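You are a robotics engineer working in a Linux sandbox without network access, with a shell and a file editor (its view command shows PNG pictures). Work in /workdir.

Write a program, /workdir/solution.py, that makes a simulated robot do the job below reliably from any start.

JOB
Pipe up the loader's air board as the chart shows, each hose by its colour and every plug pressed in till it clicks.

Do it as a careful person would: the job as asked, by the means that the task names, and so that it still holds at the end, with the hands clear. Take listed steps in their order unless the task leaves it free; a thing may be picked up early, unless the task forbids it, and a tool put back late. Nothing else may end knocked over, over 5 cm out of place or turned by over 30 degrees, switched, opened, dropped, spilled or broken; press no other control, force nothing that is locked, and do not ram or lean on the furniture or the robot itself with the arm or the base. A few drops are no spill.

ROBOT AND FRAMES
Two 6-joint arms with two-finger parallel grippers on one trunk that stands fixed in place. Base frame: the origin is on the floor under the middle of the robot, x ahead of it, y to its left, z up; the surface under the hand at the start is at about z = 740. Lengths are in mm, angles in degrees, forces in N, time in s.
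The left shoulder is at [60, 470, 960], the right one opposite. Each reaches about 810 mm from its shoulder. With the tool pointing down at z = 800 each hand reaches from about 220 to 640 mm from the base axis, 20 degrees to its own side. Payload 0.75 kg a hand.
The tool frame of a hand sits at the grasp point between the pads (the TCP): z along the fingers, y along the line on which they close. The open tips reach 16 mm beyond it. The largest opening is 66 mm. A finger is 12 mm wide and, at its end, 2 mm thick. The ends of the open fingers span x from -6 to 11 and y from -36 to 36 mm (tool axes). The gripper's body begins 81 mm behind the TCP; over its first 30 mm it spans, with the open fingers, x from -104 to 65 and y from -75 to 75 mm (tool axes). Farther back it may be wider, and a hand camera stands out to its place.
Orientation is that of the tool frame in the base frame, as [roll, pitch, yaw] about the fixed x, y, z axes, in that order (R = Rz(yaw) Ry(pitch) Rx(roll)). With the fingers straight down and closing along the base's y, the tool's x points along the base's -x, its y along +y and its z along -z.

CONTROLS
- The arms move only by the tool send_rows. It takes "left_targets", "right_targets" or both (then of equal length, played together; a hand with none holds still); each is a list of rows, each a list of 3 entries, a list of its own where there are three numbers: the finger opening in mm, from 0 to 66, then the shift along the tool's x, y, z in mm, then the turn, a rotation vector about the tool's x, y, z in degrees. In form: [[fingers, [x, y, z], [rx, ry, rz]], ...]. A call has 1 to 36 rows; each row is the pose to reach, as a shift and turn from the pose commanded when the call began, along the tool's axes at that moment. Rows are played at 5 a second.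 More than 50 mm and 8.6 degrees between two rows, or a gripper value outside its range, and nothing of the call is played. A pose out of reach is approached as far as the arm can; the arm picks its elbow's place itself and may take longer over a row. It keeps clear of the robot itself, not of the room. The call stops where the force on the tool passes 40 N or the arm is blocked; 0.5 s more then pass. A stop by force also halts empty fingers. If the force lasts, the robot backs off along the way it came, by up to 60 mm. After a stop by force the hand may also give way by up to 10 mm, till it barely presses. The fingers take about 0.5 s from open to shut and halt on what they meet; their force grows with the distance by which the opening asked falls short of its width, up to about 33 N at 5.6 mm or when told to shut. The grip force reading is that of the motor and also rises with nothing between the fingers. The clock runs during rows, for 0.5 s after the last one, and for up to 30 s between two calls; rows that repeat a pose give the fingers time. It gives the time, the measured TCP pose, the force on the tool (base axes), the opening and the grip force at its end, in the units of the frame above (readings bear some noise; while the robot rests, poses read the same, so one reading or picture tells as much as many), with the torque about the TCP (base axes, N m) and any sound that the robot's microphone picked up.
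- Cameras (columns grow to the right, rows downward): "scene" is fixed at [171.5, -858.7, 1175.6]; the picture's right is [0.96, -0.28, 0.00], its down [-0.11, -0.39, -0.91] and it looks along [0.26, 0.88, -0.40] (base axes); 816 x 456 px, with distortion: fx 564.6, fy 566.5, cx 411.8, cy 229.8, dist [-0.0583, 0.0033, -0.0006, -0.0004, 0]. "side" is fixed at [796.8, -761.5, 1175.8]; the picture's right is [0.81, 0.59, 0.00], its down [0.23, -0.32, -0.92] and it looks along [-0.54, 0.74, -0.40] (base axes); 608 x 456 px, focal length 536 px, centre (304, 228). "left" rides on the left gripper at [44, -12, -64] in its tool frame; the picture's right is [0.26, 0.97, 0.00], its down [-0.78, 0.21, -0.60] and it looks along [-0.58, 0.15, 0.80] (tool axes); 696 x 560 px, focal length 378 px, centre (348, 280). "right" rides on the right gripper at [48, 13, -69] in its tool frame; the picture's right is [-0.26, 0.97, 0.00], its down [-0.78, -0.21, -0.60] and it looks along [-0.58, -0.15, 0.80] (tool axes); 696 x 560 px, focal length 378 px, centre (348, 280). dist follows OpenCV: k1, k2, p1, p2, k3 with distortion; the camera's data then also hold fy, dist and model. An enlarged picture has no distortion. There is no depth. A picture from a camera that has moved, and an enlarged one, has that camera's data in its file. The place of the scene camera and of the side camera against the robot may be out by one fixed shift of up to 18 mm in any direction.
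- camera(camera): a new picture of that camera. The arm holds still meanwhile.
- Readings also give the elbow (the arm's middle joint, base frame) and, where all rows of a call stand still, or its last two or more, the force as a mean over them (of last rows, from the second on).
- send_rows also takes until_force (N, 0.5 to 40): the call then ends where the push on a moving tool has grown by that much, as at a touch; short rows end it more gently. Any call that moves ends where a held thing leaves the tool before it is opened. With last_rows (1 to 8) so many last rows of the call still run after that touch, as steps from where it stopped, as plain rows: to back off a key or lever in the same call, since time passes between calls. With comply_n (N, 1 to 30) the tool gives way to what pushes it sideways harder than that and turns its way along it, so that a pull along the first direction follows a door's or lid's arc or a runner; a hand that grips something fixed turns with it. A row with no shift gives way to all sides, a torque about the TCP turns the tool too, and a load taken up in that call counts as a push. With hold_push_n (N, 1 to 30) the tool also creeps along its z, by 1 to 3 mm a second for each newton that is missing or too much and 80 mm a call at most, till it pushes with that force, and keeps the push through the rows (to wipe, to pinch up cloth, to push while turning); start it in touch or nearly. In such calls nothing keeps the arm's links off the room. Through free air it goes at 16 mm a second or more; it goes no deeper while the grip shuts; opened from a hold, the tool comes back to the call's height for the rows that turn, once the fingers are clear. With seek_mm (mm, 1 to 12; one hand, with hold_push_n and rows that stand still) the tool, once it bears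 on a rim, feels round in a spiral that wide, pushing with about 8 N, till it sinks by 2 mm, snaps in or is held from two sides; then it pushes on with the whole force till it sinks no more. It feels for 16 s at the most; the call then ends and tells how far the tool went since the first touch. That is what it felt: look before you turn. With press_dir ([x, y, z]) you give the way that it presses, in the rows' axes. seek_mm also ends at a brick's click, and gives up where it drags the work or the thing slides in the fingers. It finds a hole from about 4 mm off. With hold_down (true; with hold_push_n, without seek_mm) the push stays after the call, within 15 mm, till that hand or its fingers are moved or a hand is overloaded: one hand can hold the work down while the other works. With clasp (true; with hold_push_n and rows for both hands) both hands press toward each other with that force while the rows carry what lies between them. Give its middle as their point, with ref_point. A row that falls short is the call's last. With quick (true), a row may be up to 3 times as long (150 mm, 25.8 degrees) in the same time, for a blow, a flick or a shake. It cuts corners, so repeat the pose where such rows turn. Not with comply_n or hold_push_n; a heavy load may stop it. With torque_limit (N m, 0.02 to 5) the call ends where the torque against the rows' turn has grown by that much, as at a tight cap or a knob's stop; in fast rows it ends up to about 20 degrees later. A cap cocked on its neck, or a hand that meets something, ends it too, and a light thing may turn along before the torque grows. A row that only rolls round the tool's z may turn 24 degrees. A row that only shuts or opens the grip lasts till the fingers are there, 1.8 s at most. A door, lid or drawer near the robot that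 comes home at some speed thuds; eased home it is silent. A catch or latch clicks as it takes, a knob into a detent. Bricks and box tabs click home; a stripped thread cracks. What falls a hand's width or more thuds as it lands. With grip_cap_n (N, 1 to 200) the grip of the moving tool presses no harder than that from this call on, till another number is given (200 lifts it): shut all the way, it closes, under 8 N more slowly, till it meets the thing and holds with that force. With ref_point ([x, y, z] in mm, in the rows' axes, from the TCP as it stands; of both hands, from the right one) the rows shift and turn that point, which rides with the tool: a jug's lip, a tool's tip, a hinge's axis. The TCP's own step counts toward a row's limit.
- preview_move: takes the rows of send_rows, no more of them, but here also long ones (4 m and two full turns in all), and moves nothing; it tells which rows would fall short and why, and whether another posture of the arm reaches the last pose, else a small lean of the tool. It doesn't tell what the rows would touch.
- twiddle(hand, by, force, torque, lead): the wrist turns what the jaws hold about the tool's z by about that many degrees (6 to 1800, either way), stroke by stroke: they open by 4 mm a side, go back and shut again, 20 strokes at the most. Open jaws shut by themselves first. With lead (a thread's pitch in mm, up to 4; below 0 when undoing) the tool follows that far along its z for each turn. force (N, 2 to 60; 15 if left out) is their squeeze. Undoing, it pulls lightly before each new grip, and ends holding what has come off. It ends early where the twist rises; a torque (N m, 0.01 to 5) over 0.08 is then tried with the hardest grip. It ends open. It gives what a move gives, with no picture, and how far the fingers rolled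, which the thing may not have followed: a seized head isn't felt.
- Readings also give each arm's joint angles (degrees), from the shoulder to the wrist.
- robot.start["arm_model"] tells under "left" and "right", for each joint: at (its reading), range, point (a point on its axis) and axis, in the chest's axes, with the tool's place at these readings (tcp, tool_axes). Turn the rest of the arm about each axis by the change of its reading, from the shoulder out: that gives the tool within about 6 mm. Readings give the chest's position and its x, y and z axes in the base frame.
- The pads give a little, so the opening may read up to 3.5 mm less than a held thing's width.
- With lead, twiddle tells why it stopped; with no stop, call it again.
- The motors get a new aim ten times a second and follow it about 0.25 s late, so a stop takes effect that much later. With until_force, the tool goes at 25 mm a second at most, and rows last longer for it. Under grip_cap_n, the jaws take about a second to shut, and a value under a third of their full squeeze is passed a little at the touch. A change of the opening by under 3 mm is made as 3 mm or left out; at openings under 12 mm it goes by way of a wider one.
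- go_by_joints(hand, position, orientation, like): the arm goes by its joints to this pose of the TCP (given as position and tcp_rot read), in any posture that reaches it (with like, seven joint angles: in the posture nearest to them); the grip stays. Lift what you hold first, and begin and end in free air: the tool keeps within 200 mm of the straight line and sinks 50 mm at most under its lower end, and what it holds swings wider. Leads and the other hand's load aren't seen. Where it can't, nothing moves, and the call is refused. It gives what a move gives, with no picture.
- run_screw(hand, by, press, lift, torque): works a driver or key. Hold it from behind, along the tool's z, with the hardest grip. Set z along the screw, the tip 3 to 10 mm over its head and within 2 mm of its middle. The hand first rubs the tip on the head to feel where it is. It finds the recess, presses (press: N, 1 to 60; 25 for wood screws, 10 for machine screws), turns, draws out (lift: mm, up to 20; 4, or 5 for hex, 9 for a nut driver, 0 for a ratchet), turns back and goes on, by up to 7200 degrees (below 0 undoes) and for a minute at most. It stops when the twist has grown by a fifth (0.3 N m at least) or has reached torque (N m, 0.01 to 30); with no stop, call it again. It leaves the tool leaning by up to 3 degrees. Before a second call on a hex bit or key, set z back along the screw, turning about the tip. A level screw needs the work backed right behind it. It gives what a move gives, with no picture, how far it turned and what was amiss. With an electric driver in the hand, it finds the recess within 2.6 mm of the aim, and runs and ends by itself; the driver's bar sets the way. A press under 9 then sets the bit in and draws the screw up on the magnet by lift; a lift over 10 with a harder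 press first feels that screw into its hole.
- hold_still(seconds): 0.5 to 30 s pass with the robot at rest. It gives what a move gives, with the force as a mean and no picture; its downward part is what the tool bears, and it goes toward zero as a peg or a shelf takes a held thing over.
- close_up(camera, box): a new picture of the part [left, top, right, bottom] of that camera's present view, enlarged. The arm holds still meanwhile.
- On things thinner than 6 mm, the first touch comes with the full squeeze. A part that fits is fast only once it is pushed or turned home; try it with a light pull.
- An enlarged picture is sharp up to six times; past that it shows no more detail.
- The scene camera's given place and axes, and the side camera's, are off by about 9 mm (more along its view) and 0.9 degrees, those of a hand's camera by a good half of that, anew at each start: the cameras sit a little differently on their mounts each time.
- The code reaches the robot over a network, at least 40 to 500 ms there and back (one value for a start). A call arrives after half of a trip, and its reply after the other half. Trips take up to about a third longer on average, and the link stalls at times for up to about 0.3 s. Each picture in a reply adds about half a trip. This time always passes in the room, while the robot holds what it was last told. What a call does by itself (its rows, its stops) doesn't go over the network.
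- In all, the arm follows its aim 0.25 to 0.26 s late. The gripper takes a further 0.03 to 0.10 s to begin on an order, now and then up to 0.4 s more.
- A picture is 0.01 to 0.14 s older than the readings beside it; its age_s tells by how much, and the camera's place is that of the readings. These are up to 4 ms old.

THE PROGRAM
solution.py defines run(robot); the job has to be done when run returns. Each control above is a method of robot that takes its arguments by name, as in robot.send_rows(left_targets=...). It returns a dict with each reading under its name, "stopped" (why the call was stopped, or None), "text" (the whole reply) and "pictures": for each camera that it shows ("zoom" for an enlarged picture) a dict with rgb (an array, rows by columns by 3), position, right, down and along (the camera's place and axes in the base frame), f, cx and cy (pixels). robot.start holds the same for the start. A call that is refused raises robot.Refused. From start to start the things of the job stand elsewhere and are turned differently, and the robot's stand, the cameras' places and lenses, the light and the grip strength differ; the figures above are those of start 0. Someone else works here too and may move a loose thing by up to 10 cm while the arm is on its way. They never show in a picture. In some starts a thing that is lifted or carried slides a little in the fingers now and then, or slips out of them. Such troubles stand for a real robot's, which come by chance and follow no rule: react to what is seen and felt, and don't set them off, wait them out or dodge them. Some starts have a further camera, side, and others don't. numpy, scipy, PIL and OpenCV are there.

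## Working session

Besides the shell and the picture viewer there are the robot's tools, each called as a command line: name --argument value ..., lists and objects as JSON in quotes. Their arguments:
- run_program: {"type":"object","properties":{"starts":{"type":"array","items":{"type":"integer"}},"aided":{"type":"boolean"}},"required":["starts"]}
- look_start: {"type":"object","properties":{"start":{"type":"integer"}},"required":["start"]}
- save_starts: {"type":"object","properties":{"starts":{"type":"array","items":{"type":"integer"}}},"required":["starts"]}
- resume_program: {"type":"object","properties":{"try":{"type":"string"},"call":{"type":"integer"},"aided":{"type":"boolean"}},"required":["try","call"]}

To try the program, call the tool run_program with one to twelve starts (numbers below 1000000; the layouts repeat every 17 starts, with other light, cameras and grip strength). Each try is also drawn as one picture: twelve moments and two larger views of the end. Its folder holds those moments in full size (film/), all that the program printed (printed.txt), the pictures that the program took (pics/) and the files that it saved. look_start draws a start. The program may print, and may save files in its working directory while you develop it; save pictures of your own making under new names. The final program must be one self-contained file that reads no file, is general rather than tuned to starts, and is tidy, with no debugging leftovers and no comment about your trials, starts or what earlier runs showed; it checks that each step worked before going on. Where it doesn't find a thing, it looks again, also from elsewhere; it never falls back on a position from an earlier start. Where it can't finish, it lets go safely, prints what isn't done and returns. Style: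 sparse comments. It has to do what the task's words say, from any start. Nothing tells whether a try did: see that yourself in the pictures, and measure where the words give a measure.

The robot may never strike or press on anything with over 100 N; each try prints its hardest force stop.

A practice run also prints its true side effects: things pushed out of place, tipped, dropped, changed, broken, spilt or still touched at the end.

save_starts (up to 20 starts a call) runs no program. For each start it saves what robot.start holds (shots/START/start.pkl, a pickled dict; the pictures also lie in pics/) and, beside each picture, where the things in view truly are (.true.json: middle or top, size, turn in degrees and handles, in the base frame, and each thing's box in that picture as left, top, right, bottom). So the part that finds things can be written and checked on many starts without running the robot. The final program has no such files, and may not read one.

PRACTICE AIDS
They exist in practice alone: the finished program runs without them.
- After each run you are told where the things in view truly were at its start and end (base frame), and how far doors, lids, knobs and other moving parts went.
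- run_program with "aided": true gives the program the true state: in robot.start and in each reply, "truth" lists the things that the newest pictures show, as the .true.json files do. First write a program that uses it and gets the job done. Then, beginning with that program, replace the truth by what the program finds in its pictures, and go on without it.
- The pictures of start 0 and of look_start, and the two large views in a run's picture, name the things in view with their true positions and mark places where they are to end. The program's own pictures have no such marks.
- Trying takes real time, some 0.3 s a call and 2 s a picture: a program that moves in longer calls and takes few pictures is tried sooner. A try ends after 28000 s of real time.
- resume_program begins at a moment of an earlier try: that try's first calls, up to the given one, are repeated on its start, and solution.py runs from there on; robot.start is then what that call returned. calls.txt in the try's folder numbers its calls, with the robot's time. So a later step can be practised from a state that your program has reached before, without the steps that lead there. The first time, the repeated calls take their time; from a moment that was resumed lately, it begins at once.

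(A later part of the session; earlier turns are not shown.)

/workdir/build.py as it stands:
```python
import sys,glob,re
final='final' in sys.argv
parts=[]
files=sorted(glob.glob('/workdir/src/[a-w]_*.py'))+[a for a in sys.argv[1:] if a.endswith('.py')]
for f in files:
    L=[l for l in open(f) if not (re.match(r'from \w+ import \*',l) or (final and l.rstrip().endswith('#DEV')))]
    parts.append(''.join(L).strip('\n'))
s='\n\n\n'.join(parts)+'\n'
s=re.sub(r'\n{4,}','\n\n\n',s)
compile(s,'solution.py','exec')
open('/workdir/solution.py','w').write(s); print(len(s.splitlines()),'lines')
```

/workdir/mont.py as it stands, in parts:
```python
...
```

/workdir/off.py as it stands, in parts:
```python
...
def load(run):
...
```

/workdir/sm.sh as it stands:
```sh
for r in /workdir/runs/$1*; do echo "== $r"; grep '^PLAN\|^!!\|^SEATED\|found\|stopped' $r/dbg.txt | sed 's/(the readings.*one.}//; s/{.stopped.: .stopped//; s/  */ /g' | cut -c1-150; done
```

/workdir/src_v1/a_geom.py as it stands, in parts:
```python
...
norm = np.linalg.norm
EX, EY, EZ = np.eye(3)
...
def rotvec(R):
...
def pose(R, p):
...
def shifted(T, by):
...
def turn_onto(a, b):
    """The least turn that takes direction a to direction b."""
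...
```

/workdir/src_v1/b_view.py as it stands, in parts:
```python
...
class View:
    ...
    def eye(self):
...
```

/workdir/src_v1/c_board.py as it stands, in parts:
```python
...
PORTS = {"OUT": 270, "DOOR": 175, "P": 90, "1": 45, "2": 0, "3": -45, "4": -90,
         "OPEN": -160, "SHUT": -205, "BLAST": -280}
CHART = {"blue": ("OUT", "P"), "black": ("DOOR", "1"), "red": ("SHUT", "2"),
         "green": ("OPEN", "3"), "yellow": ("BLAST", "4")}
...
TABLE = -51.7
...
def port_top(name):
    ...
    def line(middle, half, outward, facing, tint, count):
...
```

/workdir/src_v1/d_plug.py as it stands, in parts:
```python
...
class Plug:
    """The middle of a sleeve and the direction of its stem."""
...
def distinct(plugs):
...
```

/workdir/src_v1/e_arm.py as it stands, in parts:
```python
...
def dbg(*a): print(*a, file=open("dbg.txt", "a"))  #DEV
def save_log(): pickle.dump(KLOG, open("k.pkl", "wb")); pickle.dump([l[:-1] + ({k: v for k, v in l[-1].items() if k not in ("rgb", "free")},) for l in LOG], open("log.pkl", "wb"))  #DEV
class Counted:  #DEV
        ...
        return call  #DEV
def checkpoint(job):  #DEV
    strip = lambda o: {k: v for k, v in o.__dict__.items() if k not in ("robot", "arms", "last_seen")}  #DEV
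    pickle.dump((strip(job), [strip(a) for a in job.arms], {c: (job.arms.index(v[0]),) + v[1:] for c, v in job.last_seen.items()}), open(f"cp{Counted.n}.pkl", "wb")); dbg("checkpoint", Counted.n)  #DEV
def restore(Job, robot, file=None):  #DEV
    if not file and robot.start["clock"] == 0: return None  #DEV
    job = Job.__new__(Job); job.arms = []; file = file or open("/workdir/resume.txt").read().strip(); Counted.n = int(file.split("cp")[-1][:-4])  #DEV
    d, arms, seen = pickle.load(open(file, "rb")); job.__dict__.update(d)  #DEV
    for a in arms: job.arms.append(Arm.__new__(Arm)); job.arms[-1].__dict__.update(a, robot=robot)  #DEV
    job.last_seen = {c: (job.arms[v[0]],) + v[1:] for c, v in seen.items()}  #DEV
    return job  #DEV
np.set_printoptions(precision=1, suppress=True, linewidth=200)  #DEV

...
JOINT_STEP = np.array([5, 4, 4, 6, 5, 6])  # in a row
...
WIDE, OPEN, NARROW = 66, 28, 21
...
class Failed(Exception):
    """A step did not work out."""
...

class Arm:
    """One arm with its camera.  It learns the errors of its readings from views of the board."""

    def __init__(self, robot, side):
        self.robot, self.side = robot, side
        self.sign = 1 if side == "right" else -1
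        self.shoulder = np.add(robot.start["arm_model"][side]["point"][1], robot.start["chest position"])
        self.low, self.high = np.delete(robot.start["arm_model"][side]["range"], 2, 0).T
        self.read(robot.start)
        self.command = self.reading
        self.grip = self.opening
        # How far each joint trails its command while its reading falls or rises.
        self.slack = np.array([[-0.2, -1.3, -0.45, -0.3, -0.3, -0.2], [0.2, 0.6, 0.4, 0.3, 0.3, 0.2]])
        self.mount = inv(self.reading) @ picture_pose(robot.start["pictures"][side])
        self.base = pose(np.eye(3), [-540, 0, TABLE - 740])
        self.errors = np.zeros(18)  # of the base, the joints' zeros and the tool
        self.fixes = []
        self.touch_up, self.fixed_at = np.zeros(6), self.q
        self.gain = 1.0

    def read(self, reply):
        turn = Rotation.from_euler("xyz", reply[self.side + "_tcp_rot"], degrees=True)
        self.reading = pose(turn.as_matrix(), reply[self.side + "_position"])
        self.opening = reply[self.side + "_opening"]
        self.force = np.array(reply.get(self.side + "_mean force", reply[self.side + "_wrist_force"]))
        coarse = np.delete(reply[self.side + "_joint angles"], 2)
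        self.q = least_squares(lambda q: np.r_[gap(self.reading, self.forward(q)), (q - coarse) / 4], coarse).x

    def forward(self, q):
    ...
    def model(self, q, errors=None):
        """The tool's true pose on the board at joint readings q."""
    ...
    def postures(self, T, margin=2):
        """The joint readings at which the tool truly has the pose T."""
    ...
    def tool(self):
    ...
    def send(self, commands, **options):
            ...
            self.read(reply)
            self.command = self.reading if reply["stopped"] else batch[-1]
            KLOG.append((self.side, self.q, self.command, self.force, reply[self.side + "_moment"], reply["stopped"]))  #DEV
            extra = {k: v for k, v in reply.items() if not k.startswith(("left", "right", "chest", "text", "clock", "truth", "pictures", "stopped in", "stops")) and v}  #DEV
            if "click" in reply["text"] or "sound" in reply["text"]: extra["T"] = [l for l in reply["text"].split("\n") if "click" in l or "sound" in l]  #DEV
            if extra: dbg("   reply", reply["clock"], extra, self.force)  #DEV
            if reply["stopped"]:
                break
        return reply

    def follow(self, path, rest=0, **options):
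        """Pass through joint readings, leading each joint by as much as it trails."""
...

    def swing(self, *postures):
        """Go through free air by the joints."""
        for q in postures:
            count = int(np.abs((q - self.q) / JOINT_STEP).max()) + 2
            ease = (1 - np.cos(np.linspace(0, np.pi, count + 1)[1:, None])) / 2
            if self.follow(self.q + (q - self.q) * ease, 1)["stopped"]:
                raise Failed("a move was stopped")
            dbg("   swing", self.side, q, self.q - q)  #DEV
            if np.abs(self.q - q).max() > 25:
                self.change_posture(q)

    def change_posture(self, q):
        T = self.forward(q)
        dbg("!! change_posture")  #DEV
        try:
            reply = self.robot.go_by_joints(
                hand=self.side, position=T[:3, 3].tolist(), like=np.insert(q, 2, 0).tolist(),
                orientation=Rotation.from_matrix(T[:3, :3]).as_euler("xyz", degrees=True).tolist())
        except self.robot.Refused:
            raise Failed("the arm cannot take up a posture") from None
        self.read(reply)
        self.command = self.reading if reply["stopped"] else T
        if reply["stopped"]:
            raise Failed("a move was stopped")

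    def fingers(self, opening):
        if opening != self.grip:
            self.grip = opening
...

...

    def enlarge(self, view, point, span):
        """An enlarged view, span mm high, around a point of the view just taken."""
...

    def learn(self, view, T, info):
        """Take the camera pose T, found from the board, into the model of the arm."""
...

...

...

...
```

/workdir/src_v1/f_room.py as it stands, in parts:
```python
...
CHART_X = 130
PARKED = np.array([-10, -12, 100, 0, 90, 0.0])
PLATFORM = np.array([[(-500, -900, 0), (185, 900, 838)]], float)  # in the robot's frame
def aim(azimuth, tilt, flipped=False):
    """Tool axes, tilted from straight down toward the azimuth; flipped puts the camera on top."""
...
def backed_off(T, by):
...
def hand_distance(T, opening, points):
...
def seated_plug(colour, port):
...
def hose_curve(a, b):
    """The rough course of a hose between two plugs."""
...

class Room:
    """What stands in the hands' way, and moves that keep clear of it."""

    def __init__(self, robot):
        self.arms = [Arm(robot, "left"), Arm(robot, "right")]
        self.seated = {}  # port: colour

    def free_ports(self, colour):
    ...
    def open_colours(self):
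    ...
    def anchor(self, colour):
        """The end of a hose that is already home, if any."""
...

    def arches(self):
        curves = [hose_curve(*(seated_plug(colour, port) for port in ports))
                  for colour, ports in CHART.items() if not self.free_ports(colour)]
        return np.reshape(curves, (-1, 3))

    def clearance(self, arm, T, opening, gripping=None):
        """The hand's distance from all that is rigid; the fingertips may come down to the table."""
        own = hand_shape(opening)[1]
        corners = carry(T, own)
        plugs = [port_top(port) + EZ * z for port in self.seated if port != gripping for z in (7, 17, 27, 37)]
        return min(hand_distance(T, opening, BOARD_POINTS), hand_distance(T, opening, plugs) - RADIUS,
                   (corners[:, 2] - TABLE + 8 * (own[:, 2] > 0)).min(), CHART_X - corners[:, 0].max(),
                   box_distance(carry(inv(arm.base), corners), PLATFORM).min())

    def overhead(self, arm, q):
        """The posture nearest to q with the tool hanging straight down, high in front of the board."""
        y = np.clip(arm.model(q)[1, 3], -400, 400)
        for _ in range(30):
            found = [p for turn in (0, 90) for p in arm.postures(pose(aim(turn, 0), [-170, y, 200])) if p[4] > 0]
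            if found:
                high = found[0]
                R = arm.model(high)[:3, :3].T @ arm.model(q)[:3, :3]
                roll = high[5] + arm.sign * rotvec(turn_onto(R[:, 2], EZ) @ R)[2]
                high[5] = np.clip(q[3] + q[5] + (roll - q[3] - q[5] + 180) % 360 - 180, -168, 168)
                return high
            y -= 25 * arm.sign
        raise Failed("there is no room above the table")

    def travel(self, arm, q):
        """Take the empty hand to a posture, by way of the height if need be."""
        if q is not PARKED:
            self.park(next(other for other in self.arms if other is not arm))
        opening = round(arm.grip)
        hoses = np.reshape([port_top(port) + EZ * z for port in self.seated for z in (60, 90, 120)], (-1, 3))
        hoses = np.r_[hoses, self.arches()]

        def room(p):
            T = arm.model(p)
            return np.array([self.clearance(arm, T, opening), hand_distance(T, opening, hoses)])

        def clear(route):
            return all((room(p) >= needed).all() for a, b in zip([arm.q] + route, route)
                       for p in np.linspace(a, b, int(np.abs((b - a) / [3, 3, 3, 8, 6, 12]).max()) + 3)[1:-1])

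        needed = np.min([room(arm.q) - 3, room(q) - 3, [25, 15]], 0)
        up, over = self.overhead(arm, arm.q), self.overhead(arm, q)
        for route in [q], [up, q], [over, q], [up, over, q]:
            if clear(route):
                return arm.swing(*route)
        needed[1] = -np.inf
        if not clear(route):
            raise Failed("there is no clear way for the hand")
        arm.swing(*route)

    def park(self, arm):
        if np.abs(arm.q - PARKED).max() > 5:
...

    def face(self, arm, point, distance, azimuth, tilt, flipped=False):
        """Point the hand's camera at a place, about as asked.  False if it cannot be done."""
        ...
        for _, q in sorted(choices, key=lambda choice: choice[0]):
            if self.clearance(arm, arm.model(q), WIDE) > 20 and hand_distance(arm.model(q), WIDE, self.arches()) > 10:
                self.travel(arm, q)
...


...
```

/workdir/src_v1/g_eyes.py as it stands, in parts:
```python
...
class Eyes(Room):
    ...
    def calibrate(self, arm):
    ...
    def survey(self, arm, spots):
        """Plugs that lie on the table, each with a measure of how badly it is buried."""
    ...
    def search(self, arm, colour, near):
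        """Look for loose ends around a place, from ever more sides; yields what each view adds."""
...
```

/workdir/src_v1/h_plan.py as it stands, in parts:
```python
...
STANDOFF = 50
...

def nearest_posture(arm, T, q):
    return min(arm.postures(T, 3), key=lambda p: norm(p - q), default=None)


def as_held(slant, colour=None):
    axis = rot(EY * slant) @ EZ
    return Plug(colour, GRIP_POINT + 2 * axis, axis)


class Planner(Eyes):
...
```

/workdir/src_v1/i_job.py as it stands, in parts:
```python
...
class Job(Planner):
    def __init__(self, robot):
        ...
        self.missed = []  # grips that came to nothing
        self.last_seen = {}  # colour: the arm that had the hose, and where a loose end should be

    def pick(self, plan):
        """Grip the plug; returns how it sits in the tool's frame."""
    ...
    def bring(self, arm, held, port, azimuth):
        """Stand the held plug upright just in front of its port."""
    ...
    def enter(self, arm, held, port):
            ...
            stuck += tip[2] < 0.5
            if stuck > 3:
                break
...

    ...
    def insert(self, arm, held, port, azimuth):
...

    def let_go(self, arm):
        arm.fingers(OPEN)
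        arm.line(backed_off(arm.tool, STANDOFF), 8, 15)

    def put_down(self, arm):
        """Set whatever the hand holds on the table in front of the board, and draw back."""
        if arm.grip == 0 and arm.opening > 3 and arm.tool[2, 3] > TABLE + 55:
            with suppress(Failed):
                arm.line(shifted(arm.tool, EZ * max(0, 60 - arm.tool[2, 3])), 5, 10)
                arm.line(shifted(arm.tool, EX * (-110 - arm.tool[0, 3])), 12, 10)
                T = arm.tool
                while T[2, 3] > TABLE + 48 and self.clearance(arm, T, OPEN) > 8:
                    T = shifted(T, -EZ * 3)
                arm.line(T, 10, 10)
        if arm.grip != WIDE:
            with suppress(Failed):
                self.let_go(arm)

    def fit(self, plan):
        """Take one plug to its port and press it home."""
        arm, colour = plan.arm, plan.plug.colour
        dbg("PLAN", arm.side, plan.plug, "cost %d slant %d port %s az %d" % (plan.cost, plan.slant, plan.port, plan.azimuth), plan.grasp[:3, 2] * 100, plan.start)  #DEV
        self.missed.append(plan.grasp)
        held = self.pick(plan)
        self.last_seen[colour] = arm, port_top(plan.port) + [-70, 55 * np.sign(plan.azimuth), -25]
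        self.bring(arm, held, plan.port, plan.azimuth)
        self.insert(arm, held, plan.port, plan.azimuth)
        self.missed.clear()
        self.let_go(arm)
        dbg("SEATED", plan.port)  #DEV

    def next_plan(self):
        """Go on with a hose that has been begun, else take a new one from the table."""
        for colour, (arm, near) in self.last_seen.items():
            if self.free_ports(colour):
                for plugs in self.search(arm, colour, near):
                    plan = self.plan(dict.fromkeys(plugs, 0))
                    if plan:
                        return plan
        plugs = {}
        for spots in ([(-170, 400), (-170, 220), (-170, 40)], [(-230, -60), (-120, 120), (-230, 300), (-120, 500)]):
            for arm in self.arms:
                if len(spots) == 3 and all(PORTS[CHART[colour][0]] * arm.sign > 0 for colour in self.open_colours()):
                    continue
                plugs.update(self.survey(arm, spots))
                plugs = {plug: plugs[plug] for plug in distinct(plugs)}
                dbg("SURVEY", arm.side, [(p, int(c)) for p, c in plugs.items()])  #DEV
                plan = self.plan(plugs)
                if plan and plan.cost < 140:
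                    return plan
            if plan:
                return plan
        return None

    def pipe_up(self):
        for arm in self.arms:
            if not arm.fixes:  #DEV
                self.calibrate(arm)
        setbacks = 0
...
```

```bash
cd /workdir && rm src/x_cross.py && python3 - <<'EOF'
import re
def sub(f, a, b, cnt=1):
    s=open(f).read(); assert s.count(a)>=1, (f,a); open(f,'w').write(s.replace(a,b,cnt))
def between(f, a, b, new):
    s=open(f).read(); i=s.index(a); j=s.index(b,i); open(f,'w').write(s[:i]+new+s[j:])
open('ed.py','w').write('''def sub(f, a, b, cnt=1):
    f='/workdir/src/'+f+'.py'; s=open(f).read(); assert s.count(a)>=1, (f,a); open(f,'w').write(s.replace(a,b,cnt))
def between(f, a, b, new):
    f='/workdir/src/'+f+'.py'; s=open(f).read(); i=s.index(a); j=s.index(b,i) if b else len(s); open(f,'w').write(s[:i]+new+s[j:])
''')
from ed import *
f='e_arm'
sub(f,'''        self.command = self.reading
        self.grip''','''        self.command = self.reading
        self.adrift = False  # after a call that ended early, the command is only roughly known
        self.grip''')
sub(f,'''        self.force = np.array(reply.get(self.side + "_mean force", reply[self.side + "_wrist_force"]))''','''        self.force = np.array(reply.get(self.side + "_mean force", reply[self.side + "_wrist_force"]))  #DEV''')
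sub(f,'''            self.command = self.reading if reply["stopped"] else batch[-1]
''','''            self.command = self.reading if reply["stopped"] else batch[-1]
            if "out of reach" in reply["text"]:
                self.command, reply["stopped"] = self.forward(self.q + self.slack.mean(0)), "out of reach"
''')
sub(f,'''            if reply["stopped"]:
                break
        return reply''','''            if reply["stopped"]:
                self.adrift = True
                dbg("!! stop", reply["stopped"][:120])  #DEV
                break
        return reply''')
between(f,'    def swing(','    def fingers(','''    def swing(self, *postures):
        """Go through free air by the joints."""
        for q in postures:
            stopped = self.follow(joint_path(self.q, q), 1)["stopped"]
            if stopped == "out of reach":
                stopped = self.follow(joint_path(self.q, q), 1)["stopped"]
            dbg("   swing", self.side, q, self.q - q)  #DEV
            if stopped:
                raise Failed("a move was stopped")
            if self.adrift and self.tool[2, 3] > 60:
                self.renew_command()

    def renew_command(self):
        """Command the present posture outright, so that rows count from a known pose again."""
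        q = self.q + self.slack.mean(0)
        T = self.forward(q)
        dbg("!! renew command")  #DEV
        with suppress(self.robot.Refused):
            reply = self.robot.go_by_joints(
                hand=self.side, position=T[:3, 3].tolist(), like=np.insert(q, 2, 0).tolist(),
                orientation=Rotation.from_matrix(T[:3, :3]).as_euler("xyz", degrees=True).tolist())
            self.read(reply)
            self.adrift = bool(reply["stopped"])
            self.command = self.reading if self.adrift else T
            dbg("   renewed", self.q - q)  #DEV

''')
between(f,'    def enlarge(','    def learn(','')
sub(f,'''class Arm:''','''def joint_path(a, b):
    """Rows from one posture to another.  The wrist passes its straight position by itself."""
    stops = [a, b]
    if a[4] * b[4] < 0:
        straight = a + (b - a) * a[4] / (a[4] - b[4])
        stops[1:1] = [straight + np.eye(6)[4] * np.clip(q[4], -7, 7) for q in (a, b)]
    path = []
    for p, q in zip(stops, stops[1:]):
        count = int(np.abs((q - p) / JOINT_STEP).max()) + 2
        path.extend(p + (q - p) * (1 - np.cos(np.linspace(0, np.pi, count + 1)[1:, None])) / 2)
    return path


class Arm:''')
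between(f,'def checkpoint(job)','np.set_printoptions','''def checkpoint(job):  #DEV
    strip = lambda o: {k: v for k, v in o.__dict__.items() if k not in ("robot", "arms", "loose", "working")}  #DEV
    pickle.dump((strip(job), [strip(a) for a in job.arms], job.arms.index(job.working), [(c, p.centre, p.axis) for c, p in job.loose.items()]), open(f"cp{Counted.n}.pkl", "wb")); dbg("checkpoint", Counted.n)  #DEV
def restore(Job, robot, file=None):  #DEV
    if not file and robot.start["clock"] == 0: return None  #DEV
    job = Job.__new__(Job); job.arms = []; file = file or open("/workdir/resume.txt").read().strip(); Counted.n = int(file.split("cp")[-1][:-4])  #DEV
    d, arms, working, loose = pickle.load(open(file, "rb")); job.__dict__.update(d)  #DEV
    for a in arms: job.arms.append(Arm.__new__(Arm)); job.arms[-1].__dict__.update(a, robot=robot)  #DEV
    job.working, job.loose = job.arms[working], {p[0]: Plug(*p) for p in loose}  #DEV
    return job  #DEV
''')
f='f_room'
sub(f,'PARKED = np.array([-10,','PARKED = np.array([0,')
sub(f,'''        self.seated = {}  # port: colour
''','''        self.working = self.arms[0]  # the other arm stays parked
        self.seated = {}  # port: colour
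        self.loose = {}  # colour: where a free end of a hose that has been taken up should be
''')
between(f,'    def arches(','    def clearance(','''    def arches(self):
        """Points on the finished hoses."""
        curves = [hose_curve(*(seated_plug(colour, port) for port in ports))
                  for colour, ports in CHART.items() if not self.free_ports(colour)]
        return np.reshape(curves, (-1, 3))

    def hoses(self):
        """Points on all hoses that stand up from the board."""
        begun = [np.r_[hose_curve(plug, self.anchor(colour)), [plug.centre, plug.tip]]
                 for colour, plug in self.loose.items() if self.anchor(colour)]
        return np.concatenate([self.arches()] + begun)

''')
between(f,'    def overhead(','    def park(','''    def overhead(self, arm, q):
        """The posture nearest to q with the tool hanging straight down, high in front of the board."""
        T = arm.model(q)
        for y in np.clip(T[1, 3], -400, 400) - arm.sign * np.arange(0, 900, 25):
            for turn in (0, 90):
                for high in arm.postures(pose(aim(turn, 0), [-170, y, 200])):
                    if high[4] > 0 and high[2] > 50:
                        R = arm.model(high)[:3, :3].T @ T[:3, :3]
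                        roll = high[5] + arm.sign * rotvec(turn_onto(R[:, 2], EZ) @ R)[2]
                        high[5] = np.clip(q[3] + q[5] + (roll - q[3] - q[5] + 180) % 360 - 180, -168, 168)
                        return high
        raise Failed("there is no room above the table")

    def ways_out(self, arm, q):
        """Postures by which the hand may leave a tight place, ever farther from it."""
        T = arm.model(q)
        poses = backed_off(T, 70), shifted(T, [-70, 0, 40]), shifted(T, EZ * 120)
        found = [nearest_posture(arm, X, q) for X in poses]
        return [p for p in found if p is not None and np.abs(p - q).max() < 90] + [self.overhead(arm, q)]

    def travel(self, arm, goal):
        """Take the empty hand to a posture by a short route that keeps well clear."""
        if goal is not PARKED:
            self.park(next(other for other in self.arms if other is not arm))
            self.working = arm
        opening, hoses = round(arm.grip), self.hoses()
        least = min(2, self.clearance(arm, arm.model(arm.q), opening) - 2)

        def price(a, b):
            poses = [arm.model(q) for q in joint_samples(a, b)]
            rigid = np.array([self.clearance(arm, T, opening) for T in poses])
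            soft = np.array([hand_distance(T, opening, hoses) for T in poses])
            if rigid.min() < least:
                return np.inf
            return 5 + (1 + 0.2 * np.maximum(0, 25 - rigid) ** 2 + 0.1 * np.maximum(0, 30 - soft) ** 2).sum()

        route = [goal]
        if price(arm.q, goal) > 10 + len(joint_samples(arm.q, goal)):
            routes = [(0, [arm.q])]
            for stop in self.ways_out(arm, arm.q) + self.ways_out(arm, goal)[::-1] + [goal]:
                routes.append(min(((cost + price(way[-1], stop), way + [stop]) for cost, way in routes),
                                  key=lambda choice: choice[0]))
            cost, (_, *route) = routes[-1]
            dbg("   route", len(route), "%.0f" % cost)  #DEV
            if cost == np.inf:
                raise Failed("there is no clear way for the hand")
        arm.swing(*route)

''')
sub(f,'hand_distance(arm.model(q), WIDE, self.arches()) > 10','hand_distance(arm.model(q), WIDE, self.hoses()) > 10')
sub(f,'''class Room:''','''def nearest_posture(arm, T, q):
    return min(arm.postures(T, 3), key=lambda p: norm(p - q), default=None)


def joint_samples(a, b):
    return np.linspace(a, b, int(np.abs((b - a) / [2.5, 2.5, 2.5, 8, 5, 10]).max()) + 3)[1:]


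class Room:''')
between('h_plan','def nearest_posture','def as_held','')
f='i_job'
sub(f,'''        self.last_seen = {}  # colour: the arm that had the hose, and where a loose end should be
''','')
sub(f,'if stuck > 3:','if stuck > 5:')
between(f,'    def fit(',None,'''    def fit(self, plan):
        """Take one plug to its port and press it home."""
        arm, colour = plan.arm, plan.plug.colour
        dbg("PLAN", arm.side, plan.plug, "cost %d slant %d port %s az %d" % (plan.cost, plan.slant, plan.port, plan.azimuth), plan.grasp[:3, 2] * 100, plan.start)  #DEV
        self.missed.append(plan.grasp)
        if colour in self.loose:
            self.loose[colour] = plan.plug
        held = self.pick(plan)
        try:
            self.bring(arm, held, plan.port, plan.azimuth)
            self.insert(arm, held, plan.port, plan.azimuth)
        except Failed:
            self.lower(arm)
            self.loose[colour] = Plug(colour, np.r_[arm.tool[:2, 3], -30], -EZ)
            raise
        dbg("SEATED", plan.port)  #DEV
        self.missed.clear()
        self.loose[colour] = Plug(colour, port_top(plan.port) + [-65, 55 * np.sign(plan.azimuth), -25], -EZ)
        if not self.free_ports(colour):
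            del self.loose[colour]
        self.let_go(arm)

    def next_plan(self):
        """Go on with a hose that has been begun, else take a new one from the table."""
        for colour, end in self.loose.items():
            for plugs in self.search(self.working, colour, end.centre):
                plan = self.plan(dict.fromkeys(plugs, 0))
                if plan:
                    return plan
        plugs, plan = {}, None
        for spots in ([(-170, 400), (-170, 220), (-170, 40)], [(-230, -60), (-120, 120), (-230, 300), (-120, 500)]):
            for arm in self.arms:
                if len(spots) == 3 and all(PORTS[CHART[colour][0]] * arm.sign > 0 for colour in self.open_colours()):
                    continue
                plugs.update(self.survey(arm, spots))
                plugs = {plug: plugs[plug] for plug in distinct(plugs)}
                dbg("SURVEY", arm.side, [(p, int(c)) for p, c in plugs.items()])  #DEV
                plan = self.plan(plugs)
                if plan and plan.cost < 140:
                    return plan
            if plan:
                return plan
        raise Failed("no loose plug is found that can be gripped")

    def pipe_up(self):
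        for arm in self.arms:
            if arm.fixes: continue  #DEV
            self.calibrate(arm)
        setbacks = 0
        while self.open_colours() and setbacks < 6:
            try:
                checkpoint(self)  #DEV
                self.fit(self.next_plan())
                setbacks = 0
            except Failed as trouble:
                print(f"Setback: {trouble}.")
                dbg("!! FAILED", trouble)  #DEV
                if "no loose plug" in str(trouble): break  #DEV
                setbacks += 1
                with suppress(Failed):
                    self.let_go(self.working)

    def stand_clear(self):
        with suppress(Failed):
            self.lower(self.working)
            self.let_go(self.working)
        self.park(self.working)


def run(robot):
    robot = Counted(robot)  #DEV
    job = restore(Job, robot)  #DEV
    if job: return dev_run(job)  #DEV
    job = Job(robot)
    return dev_run(job)  #DEV
    for step in job.pipe_up, job.stand_clear:
        try:
            step()
        except (Failed, robot.Refused) as trouble:
            print(f"Stopped: {trouble}.")
    for colour in job.open_colours():
        print(f"Not done: the {colour} hose is not in {' and '.join(job.free_ports(colour))}.")
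def dev_run(job):  #DEV
    try: job.pipe_up(); job.stand_clear(); print("open:", job.open_colours())  #DEV
    finally: save_log()  #DEV
''')
between(f,'    def let_go(','    def fit(','''    def let_go(self, arm):
        if arm.grip != WIDE:
            arm.fingers(OPEN)
            arm.line(backed_off(arm.tool, STANDOFF), 8, 15)

    def lower(self, arm):
        """Bring whatever the hand holds down to the table in front of the board."""
        if arm.opening > 3 and arm.grip == 0 and arm.tool[2, 3] > TABLE + 55:
            with suppress(Failed):
                arm.line(shifted(arm.tool, EZ * max(0, 60 - arm.tool[2, 3])), 5, 10)
                arm.line(shifted(arm.tool, EX * (-110 - arm.tool[0, 3])), 12, 10)
                T = arm.tool
                while T[2, 3] > TABLE + 48 and self.clearance(arm, T, OPEN) > 8:
                    T = shifted(T, -EZ * 3)
                arm.line(T, 10, 10)

''')
EOF
python3 build.py; cat > tmp/t.py <<'EOF'
import sys; sys.path.insert(0,'/workdir')
from off import *
import time
d,arms,seen=pickle.load(open('/workdir/runs/018_start9/cp436.pkl','rb'))
job=Job.__new__(Job); job.__dict__.update(d); job.arms=[]; job.loose={}
for a in arms: job.arms.append(Arm.__new__(Arm)); job.arms[-1].__dict__.update(a)
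L,R=job.arms; L.q=PARKED.copy()
def sw(self,*r): print(np.array(r)); self.q=r[-1]
Arm.swing=sw; Arm.fingers=lambda s,o:None
t=time.time(); print(R.q, job.face(R,np.array([-170,-400,TABLE]),320,0,28,True), time.time()-t)
print(job.clearance(R,R.model(PARKED),66), R.forward(PARKED)[:3,3])
EOF
python3 tmp/t.py; tail -1 tmp/dbg.txt
```

```text
1371 lines
[[  58.1   34.6   88.   118.1  -18.1 -101.8]
 [  30.4  -28.8  138.8  -16.8   47.8 -138.2]]
[  51.4   45.6   75.7  127.3  -13.9 -115.2] True 0.321505069732666
27.5 [ 362.8 -469.8 1076.6]
   route 2 43
```

run_program --starts '[2,3,4,5]'

```text
start 2: the program ran to its end; ended at 1484 s after 667 calls; force stops 0; side effects: none; picture: runs/020_start2/film.png
truly, at the start (base frame, mm): blue air hose middle [270.0, 5.0, 744.0]; blue hose plug middle [350.0, 74.0, 747.0], turned -76.0 degrees; blue hose plug middle [373.0, -19.0, 747.0], turned -76.0 degrees; black air hose middle [321.0, 151.0, 744.0]; black hose plug middle [395.0, 226.0, 747.0], turned -72.0 degrees; black hose plug middle [425.0, 135.0, 747.0], turned -72.0 degrees; red air hose middle [281.0, -176.0, 746.0]; red hose plug middle [382.0, -142.0, 748.0], turned -97.0 degrees; red hose plug middle [366.0, -236.0, 747.0], turned -97.0 degrees; green air hose middle [308.0, -323.0, 744.0]; green hose plug middle [411.0, -299.0, 747.0], turned -103.0 degrees; green hose plug middle [389.0, -392.0, 747.0], turned -103.0 degrees; yellow air hose middle [291.0, -123.0, 744.0]; yellow hose plug middle [396.0, -101.0, 747.0], turned -105.0 degrees; yellow hose plug middle [369.0, -194.0, 747.0], turned -104.0 degrees
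truly, at the end (base frame, mm): blue air hose middle [542.0, 29.0, 891.0]; blue hose plug middle [535.0, -59.0, 804.0], turned 72.0 degrees; blue hose plug middle [535.0, 120.0, 804.0], turned 66.0 degrees; black air hose middle [532.0, -40.0, 896.0]; black hose plug middle [535.0, -105.0, 804.0], turned 42.0 degrees; black hose plug middle [535.0, 25.0, 804.0], turned 36.0 degrees; red air hose middle [542.0, -299.0, 879.0]; red hose plug middle [535.0, -355.0, 804.0], turned 108.0 degrees; red hose plug middle [523.0, -277.0, 772.0], turned 89.0 degrees; green air hose middle [535.0, -252.0, 897.0]; green hose plug middle [535.0, -310.0, 804.0], turned 141.0 degrees; green hose plug middle [534.0, -195.0, 804.0], turned 118.0 degrees; yellow air hose middle [539.0, -334.0, 889.0]; yellow hose plug middle [535.0, -430.0, 804.0], turned 135.0 degrees; yellow hose plug middle [535.0, -240.0, 804.0], turned 102.0 degrees
Setback: there is no room to grip the blue plug.
Setback: no loose plug is found that can be gripped.
open: ['red']

start 3: the program ran to its end; ended at 1163 s after 579 calls; force stops 1, the hardest at 40 N; side effects: none; picture: runs/020_start3/film.png
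truly, at the start (base frame, mm): blue air hose middle [240.0, 28.0, 746.0]; blue hose plug middle [345.0, 50.0, 747.0], turned -105.0 degrees; blue hose plug middle [318.0, -44.0, 748.0], turned -106.0 degrees; black air hose middle [321.0, 299.0, 744.0]; black hose plug middle [424.0, 323.0, 747.0], turned -104.0 degrees; black hose plug middle [401.0, 230.0, 747.0], turned -103.0 degrees; red air hose middle [321.0, -92.0, 751.0]; red hose plug middle [420.0, -63.0, 747.0], turned -100.0 degrees; red hose plug middle [404.0, -158.0, 748.0], turned -100.0 degrees; green air hose middle [271.0, -239.0, 744.0]; green hose plug middle [367.0, -194.0, 747.0], turned -91.0 degrees; green hose plug middle [365.0, -290.0, 747.0], turned -91.0 degrees; yellow air hose middle [295.0, -71.0, 744.0]; yellow hose plug middle [390.0, -23.0, 747.0], turned -91.0 degrees; yellow hose plug middle [389.0, -119.0, 747.0], turned -90.0 degrees; hose chart middle [752.0, -173.0, 873.0], turned -84.0 degrees
truly, at the end (base frame, mm): blue air hose middle [500.0, 264.0, 871.0]; blue hose plug middle [535.0, 220.0, 804.0], turned 123.0 degrees; blue hose plug middle [515.0, 284.0, 763.0], turned 124.0 degrees; black air hose middle [472.0, 60.0, 811.0]; black hose plug middle [535.0, -4.0, 804.0], turned 67.0 degrees; black hose plug middle [457.0, 173.0, 751.0], turned 120.0 degrees; red air hose middle [540.0, -154.0, 886.0]; red hose plug middle [535.0, -254.0, 804.0], turned 122.0 degrees; red hose plug middle [535.0, -51.0, 804.0], turned 132.0 degrees; green air hose middle [516.0, -140.0, 885.0]; green hose plug middle [535.0, -95.0, 804.0], turned 133.0 degrees; green hose plug middle [534.0, -209.0, 804.0], turned 108.0 degrees; yellow air hose middle [295.0, -70.0, 744.0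]; yellow hose plug middle [390.0, -23.0, 748.0], turned -91.0 degrees; yellow hose plug middle [389.0, -119.0, 748.0], turned -90.0 degrees
Setback: the blue plug does not click into port P.
Setback: the blue plug is not where it was.
Setback: the blue plug is not where it was.
Setback: the blue plug is not where it was.
Setback: a move was stopped.
Setback: the blue plug is not where it was.
open: ['blue', 'yellow']

start 4: the program ran to its end; ended at 1151 s after 603 calls; force stops 0; side effects: none; picture: runs/020_start4/film.png
truly, at the start (base frame, mm): blue air hose middle [343.0, 147.0, 747.0]; blue hose plug middle [437.0, 98.0, 748.0], turned -145.0 degrees; blue hose plug middle [358.0, 42.0, 747.0], turned -145.0 degrees; black air hose middle [359.0, 160.0, 744.0]; black hose plug middle [421.0, 246.0, 747.0], turned -62.0 degrees; black hose plug middle [465.0, 160.0, 747.0], turned -62.0 degrees; red air hose middle [304.0, -246.0, 744.0]; red hose plug middle [384.0, -176.0, 747.0], turned -76.0 degrees; red hose plug middle [407.0, -269.0, 747.0], turned -76.0 degrees; green air hose middle [334.0, -447.0, 744.0]; green hose plug middle [433.0, -410.0, 747.0], turned -96.0 degrees; green hose plug middle [422.0, -505.0, 747.0], turned -96.0 degrees; yellow air hose middle [385.0, -86.0, 744.0]; yellow hose plug middle [484.0, -51.0, 747.0], turned -98.0 degrees; yellow hose plug middle [472.0, -146.0, 747.0], turned -98.0 degrees
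truly, at the end (base frame, mm): blue air hose middle [583.0, 83.0, 887.0]; blue hose plug middle [585.0, 169.0, 804.0], turned 126.0 degrees; blue hose plug middle [584.0, -9.0, 804.0], turned 114.0 degrees; black air hose middle [587.0, 10.0, 896.0]; black hose plug middle [585.0, -55.0, 804.0], turned 53.0 degrees; black hose plug middle [585.0, 75.0, 804.0], turned 61.0 degrees; red air hose middle [585.0, -201.0, 886.0]; red hose plug middle [585.0, -304.0, 804.0], turned 143.0 degrees; red hose plug middle [585.0, -101.0, 804.0], turned 134.0 degrees; green air hose middle [579.0, -203.0, 897.0]; green hose plug middle [584.0, -260.0, 804.0], turned 105.0 degrees; green hose plug middle [584.0, -145.0, 804.0], turned 124.0 degrees; yellow air hose middle [592.0, -284.0, 889.0]; yellow hose plug middle [585.0, -380.0, 804.0], turned 126.0 degrees; yellow hose plug middle [585.0, -191.0, 804.0], turned 120.0 degrees
Setback: there is no way to port 2.
Setback: a move was stopped.
Setback: a move was stopped.
open: []

start 5: the program ran to its end; ended at 1169 s after 542 calls; force stops 0; side effects: none; picture: runs/020_start5/film.png
truly, at the start (base frame, mm): blue air hose middle [294.0, 74.0, 744.0]; blue hose plug middle [400.0, 83.0, 747.0], turned -113.0 degrees; blue hose plug middle [363.0, -6.0, 747.0], turned -112.0 degrees; black air hose middle [370.0, 138.0, 744.0]; black hose plug middle [446.0, 187.0, 747.0], turned -71.0 degrees; black hose plug middle [477.0, 96.0, 747.0], turned -71.0 degrees; red air hose middle [321.0, -283.0, 748.0]; red hose plug middle [373.0, -197.0, 747.0], turned -58.0 degrees; red hose plug middle [419.0, -254.0, 748.0], turned -47.0 degrees; green air hose middle [311.0, -342.0, 744.0]; green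 hose plug middle [417.0, -348.0, 747.0], turned -120.0 degrees; green hose plug middle [369.0, -431.0, 747.0], turned -120.0 degrees; yellow air hose middle [346.0, -76.0, 744.0]; yellow hose plug middle [447.0, -43.0, 747.0], turned -99.0 degrees; yellow hose plug middle [432.0, -138.0, 747.0], turned -99.0 degrees
truly, at the end (base frame, mm): blue air hose middle [582.0, 84.0, 887.0]; blue hose plug middle [585.0, 169.0, 804.0], turned 135.0 degrees; blue hose plug middle [585.0, -9.0, 804.0], turned 111.0 degrees; black air hose middle [571.0, -10.0, 889.0]; black hose plug middle [585.0, -55.0, 804.0], turned 30.0 degrees; black hose plug middle [585.0, 75.0, 804.0], turned 40.0 degrees; red air hose middle [583.0, -202.0, 886.0]; red hose plug middle [585.0, -305.0, 804.0], turned 128.0 degrees; red hose plug middle [585.0, -100.0, 804.0], turned 134.0 degrees; green air hose middle [586.0, -202.0, 897.0]; green hose plug middle [585.0, -260.0, 804.0], turned 140.0 degrees; green hose plug middle [585.0, -145.0, 804.0], turned 101.0 degrees; yellow air hose middle [595.0, -282.0, 889.0]; yellow hose plug middle [585.0, -379.0, 804.0], turned 139.0 degrees; yellow hose plug middle [585.0, -190.0, 804.0], turned 115.0 degrees
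Setback: there is no room to grip the black plug.
open: []
```

```bash
cd /workdir; sed -i 's/\\|stopped//' sm.sh; sh sm.sh 020_start3 | cut -c1-125 | uniq -c | sed 's/^ *1 //' | head -60
```

```text
== /workdir/runs/020_start3
PLAN left <black [-136.4 280.2 -44.2] [ 97 -24 -1] 0.79> cost 26 slant 55 port DOOR az -40 [ 55.2 -13.5 -82.3] [ 46.1 16.4 13
SEATED DOOR
 found [<black [ 1.6 176.4 12.4] [-13 -8 -99] 0.72>, <black [-58.9 127.6 -27.3] [ 3 23 -97] 0.58>]
PLAN left <black [-58.9 127.6 -27.3] [ 3 23 -97] 0.58> cost 7 slant 55 port 1 az -10 [ 81.6 -3.6 -57.6] [ 61.6 40.3 99.6 -82.
SEATED 1
PLAN right <red [-116.9 -13.1 -43.9] [ 98 -20 7] 0.85> cost 10 slant 55 port SHUT az 40 [ 61.8 -12.4 -77.7] [ 66.4 43.2 86.2 
SEATED SHUT
 found [<red [ -60.4 -159.7 -24.6] [ 3 -34 -94] 0.74>, <red [ -0.2 -205.8 13.6] [ 12 -1 -99] 0.73>]
PLAN right <red [ -60.4 -159.7 -24.6] [ 3 -34 -94] 0.74> cost 6 slant 55 port 2 az 0 [ 83.4 -18.8 -51.8] [ 57.4 35.7 115.1 -9
SEATED 2
PLAN right <green [-171. -144.1 -44.2] [100 -3 0] 0.88> cost 218 slant 63 port 3 az 40 [ 45.1 -1.3 -89.2] [ 57. 19.8 124.4 -5
SEATED 3
 found [<green [ -0.5 -45.7 13.7] [ 14 -2 -99] 0.78>, <green [-61.8 1.3 -25.6] [ 14 -22 -97] 0.65>]
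PLAN right <green [-61.8 1.3 -25.6] [ 14 -22 -97] 0.65> cost 8 slant 55 port OPEN az 0 [ 82.1 22.2 -52.5] [ 61.3 40.4 103.4 7
SEATED OPEN
PLAN left <blue [-192.7 100.4 -44.4] [ 97 -25 -1] 0.90> cost 137 slant 72 port OUT az 35 [ 27. -17.2 -94.8] [ 60.4 28.7 103. 
SEATED OUT
 found [<blue [ 0.5 269.8 13.4] [ 6 -1 -100] 0.82>, <blue [-58.5 325.4 -25.1] [ 2 -32 -95] 0.78>, <blue [-25.3 394.1 42.5] [-
PLAN left <blue [-58.5 325.4 -25.1] [ 2 -32 -95] 0.78> cost 5 slant 55 port P az 0 [ 83.1 -17.7 -52.8] [ 35.5 25.7 142.5 31.4
      4 !! retry insertion
!! FAILED the blue plug does not click into port P
 found [<blue [-57.7 194.4 32.8] [-19 -98 2] 0.63>]
PLAN left <blue [-57.7 194.4 32.8] [-19 -98 2] 0.63> cost 27 slant 55 port P az 0 [ 58.4 -70.9 -39.5] [ 25.9 25.2 132.4 -28.7
!! FAILED the blue plug is not where it was
 found [<blue [ -0.3 269.3 13.9] [ -1 3 -100] 0.79>]
 found [<blue [ 1.8 269.3 12.4] [ -3 4 -100] 0.80>]
 found []
 found [<blue [-25.4 129.4 32.8] [ 40 -58 -71] 0.87>]
PLAN left <blue [-25.4 129.4 32.8] [ 40 -58 -71] 0.87> cost 13 slant 55 port P az 0 [ 97.8 -17.2 -11.7] [ 60. 45.1 108.1 59.7
!! FAILED the blue plug is not where it was
 found [<blue [ -3.6 265.9 15.6] [ 17 20 -97] 0.66>, <blue [-56.9 124.3 3.3] [ 17 -56 -81] 0.65>]
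PLAN left <blue [-56.9 124.3 3.3] [ 17 -56 -81] 0.65> cost 10 slant 55 port P az 0 [ 90.5 -24. -35.1] [ 60.6 38.3 113.6 62.4 
!! FAILED the blue plug is not where it was
!! stop out of reach
!! stop stopped in row 3 (left hand): the force on the tool passed its limit at 40 N (the readings are from after the stop); 
!! FAILED a move was stopped
 found [<blue [-42. 203.8 29.6] [ 6 -100 -1] 0.63>]
PLAN left <blue [-42. 203.8 29.6] [ 6 -100 -1] 0.63> cost 88 slant 55 port P az 0 [ 69.7 -52.8 -48.6] [ 33.4 21.7 131.5 -2.7 
!! FAILED the blue plug is not where it was
!! renew command
```

```bash
cd /workdir && awk '/^PLAN left <blue \[-58.5/{p=1} p&&/does not click/{exit} p' runs/020_start3/dbg.txt | grep -v 'follow\|look' | sed 's/  */ /g' | cut -c1-140 | head -60; echo; awk '/^PLAN left <black \[-58.9/{p=1} p&&/SEATED/{exit} p' runs/020_start3/dbg.txt | grep 'press\|reply\|tip' | sed 's/  */ /g' | tail -9
```

```text
PLAN left <blue [-58.5 325.4 -25.1] [ 2 -32 -95] 0.78> cost 5 slant 55 port P az 0 [ 83.1 -17.7 -52.8] [ 35.5 25.7 142.5 31.4 -48.5 14.6]
 swing left [ 35.5 25.7 142.5 31.4 -48.5 14.6] [-0.1 -0.1 -0. -0.6 0.7 0.5]
 sight 107 <blue [-58. 325.6 -25.5] [ 3 -33 -94] 0.83> <blue [ 1.3 1.3 63.2] [80 -1 60] 0.83>
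 sight 108 <blue [-57.5 325.6 -25.8] [ -2 -34 -94] 0.83> <blue [ 4.2 -1.9 32.7] [85 -1 53] 0.83>
 sight 109 <blue [-57.5 325.8 -25.6] [ -2 -33 -94] 0.74> <blue [ 2.3 2.9 13.2] [82 1 58] 0.74>
 sight 110 <blue [-57.1 324.7 -25.4] [ -2 -33 -94] 0.73> <blue [ 4.6 0. 13.2] [82 1 58] 0.73>
 swing left [ 57.3 43.9 78.8 113.2 -49. -76.3] [-1. 0.2 -0.1 0.3 -0.6 -1. ]
 sight 111 <blue [-27.7 100.1 50.3] [ 3 3 -100] 0.75> <blue [ 4.5 -0. 13. ] [80 2 60] 0.75>
 sight 112 <blue [ 0.7 92.2 38.4] [ 8 2 -100] 0.69> <blue [ 5.4 -0.2 12. ] [75 3 66] 0.69>
 tip [ 2.9 2.7 11.5] [ 8.2 -7.5 -1.7]
 sight 113 <blue [-1.3 92.6 34.6] [ 9 2 -100] 0.73> <blue [ 5.2 -0.1 12.2] [74 2 67] 0.73>
 tip [1.3 3.2 7.7] [-4.6 12.1 6.7]
 sight 114 <blue [-1.5 92. 28.8] [ 12 3 -99] 0.71> <blue [ 5.4 -0.1 12. ] [72 3 69] 0.71>
 tip [1.7 2.8 2. ] [-6. 16.3 7.6]
 sight 115 <blue [-0.7 91. 27.6] [ 7 3 -100] 0.74> <blue [ 4.8 0. 12.8] [75 2 66] 0.74>
 tip [1.3 1.9 0.7] [-8. 20.2 7.5]
 sight 116 <blue [-2.7 89.5 27. ] [ 13 4 -99] 0.67> <blue [ 5.3 -0.1 12. ] [72 3 70] 0.67>
 tip [0.7 0.5 0.3] [-5. 14.2 7.7]
 sight 117 <blue [-2.1 89.2 26.9] [ 8 4 -100] 0.72> <blue [ 4.9 -0. 12.6] [75 2 66] 0.72>
 tip [0. 0.2 0. ] [-4.7 14.6 7. ]
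 sight 118 <blue [-2.3 87.2 26.6] [ 10 3 -99] 0.68> <blue [ 5.1 -0. 12.3] [74 2 67] 0.68>
 tip [ 0.4 -2.1 -0.3] [-5. 14.9 8.9]
 sight 119 <blue [ 0.2 90.3 25.4] [ 8 3 -100] 0.65> <blue [ 4.8 -0. 12.6] [75 2 66] 0.65>
 tip [ 2.3 1. -1.5] [ 11.4 -14.1 -4.4]
 press 3 [ 0.2 -0.5 25.3] [-3.8 10.9 9.5]
 press 6 [ 0.3 -0.6 25.1] [-0.4 8.4 10.8]
 press 9 [ 0.4 -0.5 24.1] [ 9. -7.5 11.4]
 press 14 [ 0.2 -0.3 22.1] [ 7.5 -1.4 15.9]
 press 19 [-0.3 -0.5 19. ] [ 6.8 -3.8 19.6]
 press 23 [-0.4 -0.5 18.2] [ 4.6 -1.9 24.3]
 press 26 [-0.4 -0.6 17.9] [ 3.8 -2.1 27.2]
 press 29 [-0.4 -0.5 17.8] [ 0.8 5.4 30.6]
 press 32 [-0.5 -0.6 17.7] [ 0.9 4. 32.9]
 sight 120 <blue [ 0.1 89.4 19.7] [ 5 1 -100] 0.73> <blue [ 4.4 0.1 13. ] [77 0 63] 0.73>
!! retry insertion
 sight 121 <blue [ 0.2 91. 42.6] [ 1 1 -100] 0.77> <blue [ 4. 0.2 13.3] [79 -2 61] 0.77>
 sight 122 <blue [-4.9 89.3 36.4] [ 10 4 -99] 0.74> <blue [ 5.1 -0.2 11.9] [73 1 69] 0.74>
 tip [-2.2 0.5 9.5] [-8.7 19.3 5.4]
 sight 123 <blue [-0.8 90.1 28.1] [ 14 6 -99] 0.78> <blue [ 4.7 -0.2 12.5] [70 2 71] 0.78>
 tip [2.9 1.7 1.4] [-9.8 18.1 7. ]
 sight 124 <blue [-3.7 89.1 26.8] [ 19 6 -98] 0.70> <blue [ 5.3 -0.2 11.8] [66 3 75] 0.70>
 tip [1.5 0.7 0.3] [2.4 4.4 6.1]
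 sight 125 <blue [-3.9 88.9 26.7] [ 21 7 -97] 0.70> <blue [ 5.3 -0.3 11.7] [64 3 76] 0.70>
 tip [1.8 0.8 0.4] [4.1 2.7 6.1]
 sight 126 <blue [-4.1 88.9 26.7] [ 23 7 -97] 0.71> <blue [ 5.3 -0.3 11.6] [64 4 77] 0.71>
 tip [2. 0.8 0.5] [6.5 0.5 6.2]
 sight 127 <blue [-7.2 87.4 27.9] [ 22 7 -97] 0.71> <blue [ 5.2 -0.3 11.7] [64 3 77] 0.71>
 tip [-1.3 -0.6 1.6] [ 1.6 6. -3.2]
 sight 128 <blue [-3.7 88.5 29.1] [ 22 8 -97] 0.77> <blue [ 5.2 -0.3 11.7] [64 4 77] 0.77>
 tip [2.2 0.6 2.9] [-5.4 10.7 6.7]
 sight 129 <blue [-6.6 88.3 29.2] [ 23 7 -97] 0.69> <blue [ 5.6 -0.3 11.2] [63 3 78] 0.69>
 tip [-0.3 0.2 3. ] [10.5 -6.9 -6. ]
 sight 130 <blue [-6. 88.1 29. ] [ 23 7 -97] 0.74> <blue [ 5.4 -0.2 11.4] [64 3 77] 0.74>
 tip [0.2 0. 2.8] [1.5 2.9 5.3]
 sight 131 <blue [-5.3 86.9 26.9] [ 22 7 -97] 0.72> <blue [ 5.3 -0.2 11.6] [64 3 76] 0.72>
 tip [ 0.7 -1.3 0.6] [-8. 20.2 7.9]
 sight 132 <blue [-7.4 88.7 27.2] [ 22 7 -97] 0.72> <blue [ 5.3 -0.3 11.6] [65 4 76] 0.72>
 tip [-1.4 0.6 1. ] [ 13.6 -13.7 -5.2]
 sight 133 <blue [-5. 88. 26.8] [ 23 7 -97] 0.72> <blue [ 5.3 -0.2 11.6] [64 3 77] 0.72>
 tip [ 1.3 -0.2 0.6] [-7.5 13.8 7.6]

 tip [ 0.7 -0.1 -1.7] [-9.8 12.4 6.2]
 press 3 [ 1. 0.3 24.7] [-0.7 3. 5.5]
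 press 6 [ 0.9 0.4 23.9] [-0.1 0.9 7.5]
 press 9 [ 0.7 0.3 23. ] [-0.4 1.1 9.4]
 press 14 [ 0.4 0.4 19.8] [ 8.4 -10.8 10.5]
 press 19 [ 0.5 0.3 18.1] [-4.9 10.3 19. ]
 press 23 [ 0.6 0.2 17.3] [ 4.5 -6.6 21.3]
 reply 295.7 {'heard': 'snap'} [ 0.8 -0.6 22.8]
 press 26 [-0.2 0.3 13.4] [ 0.8 -0.6 22.8]
```

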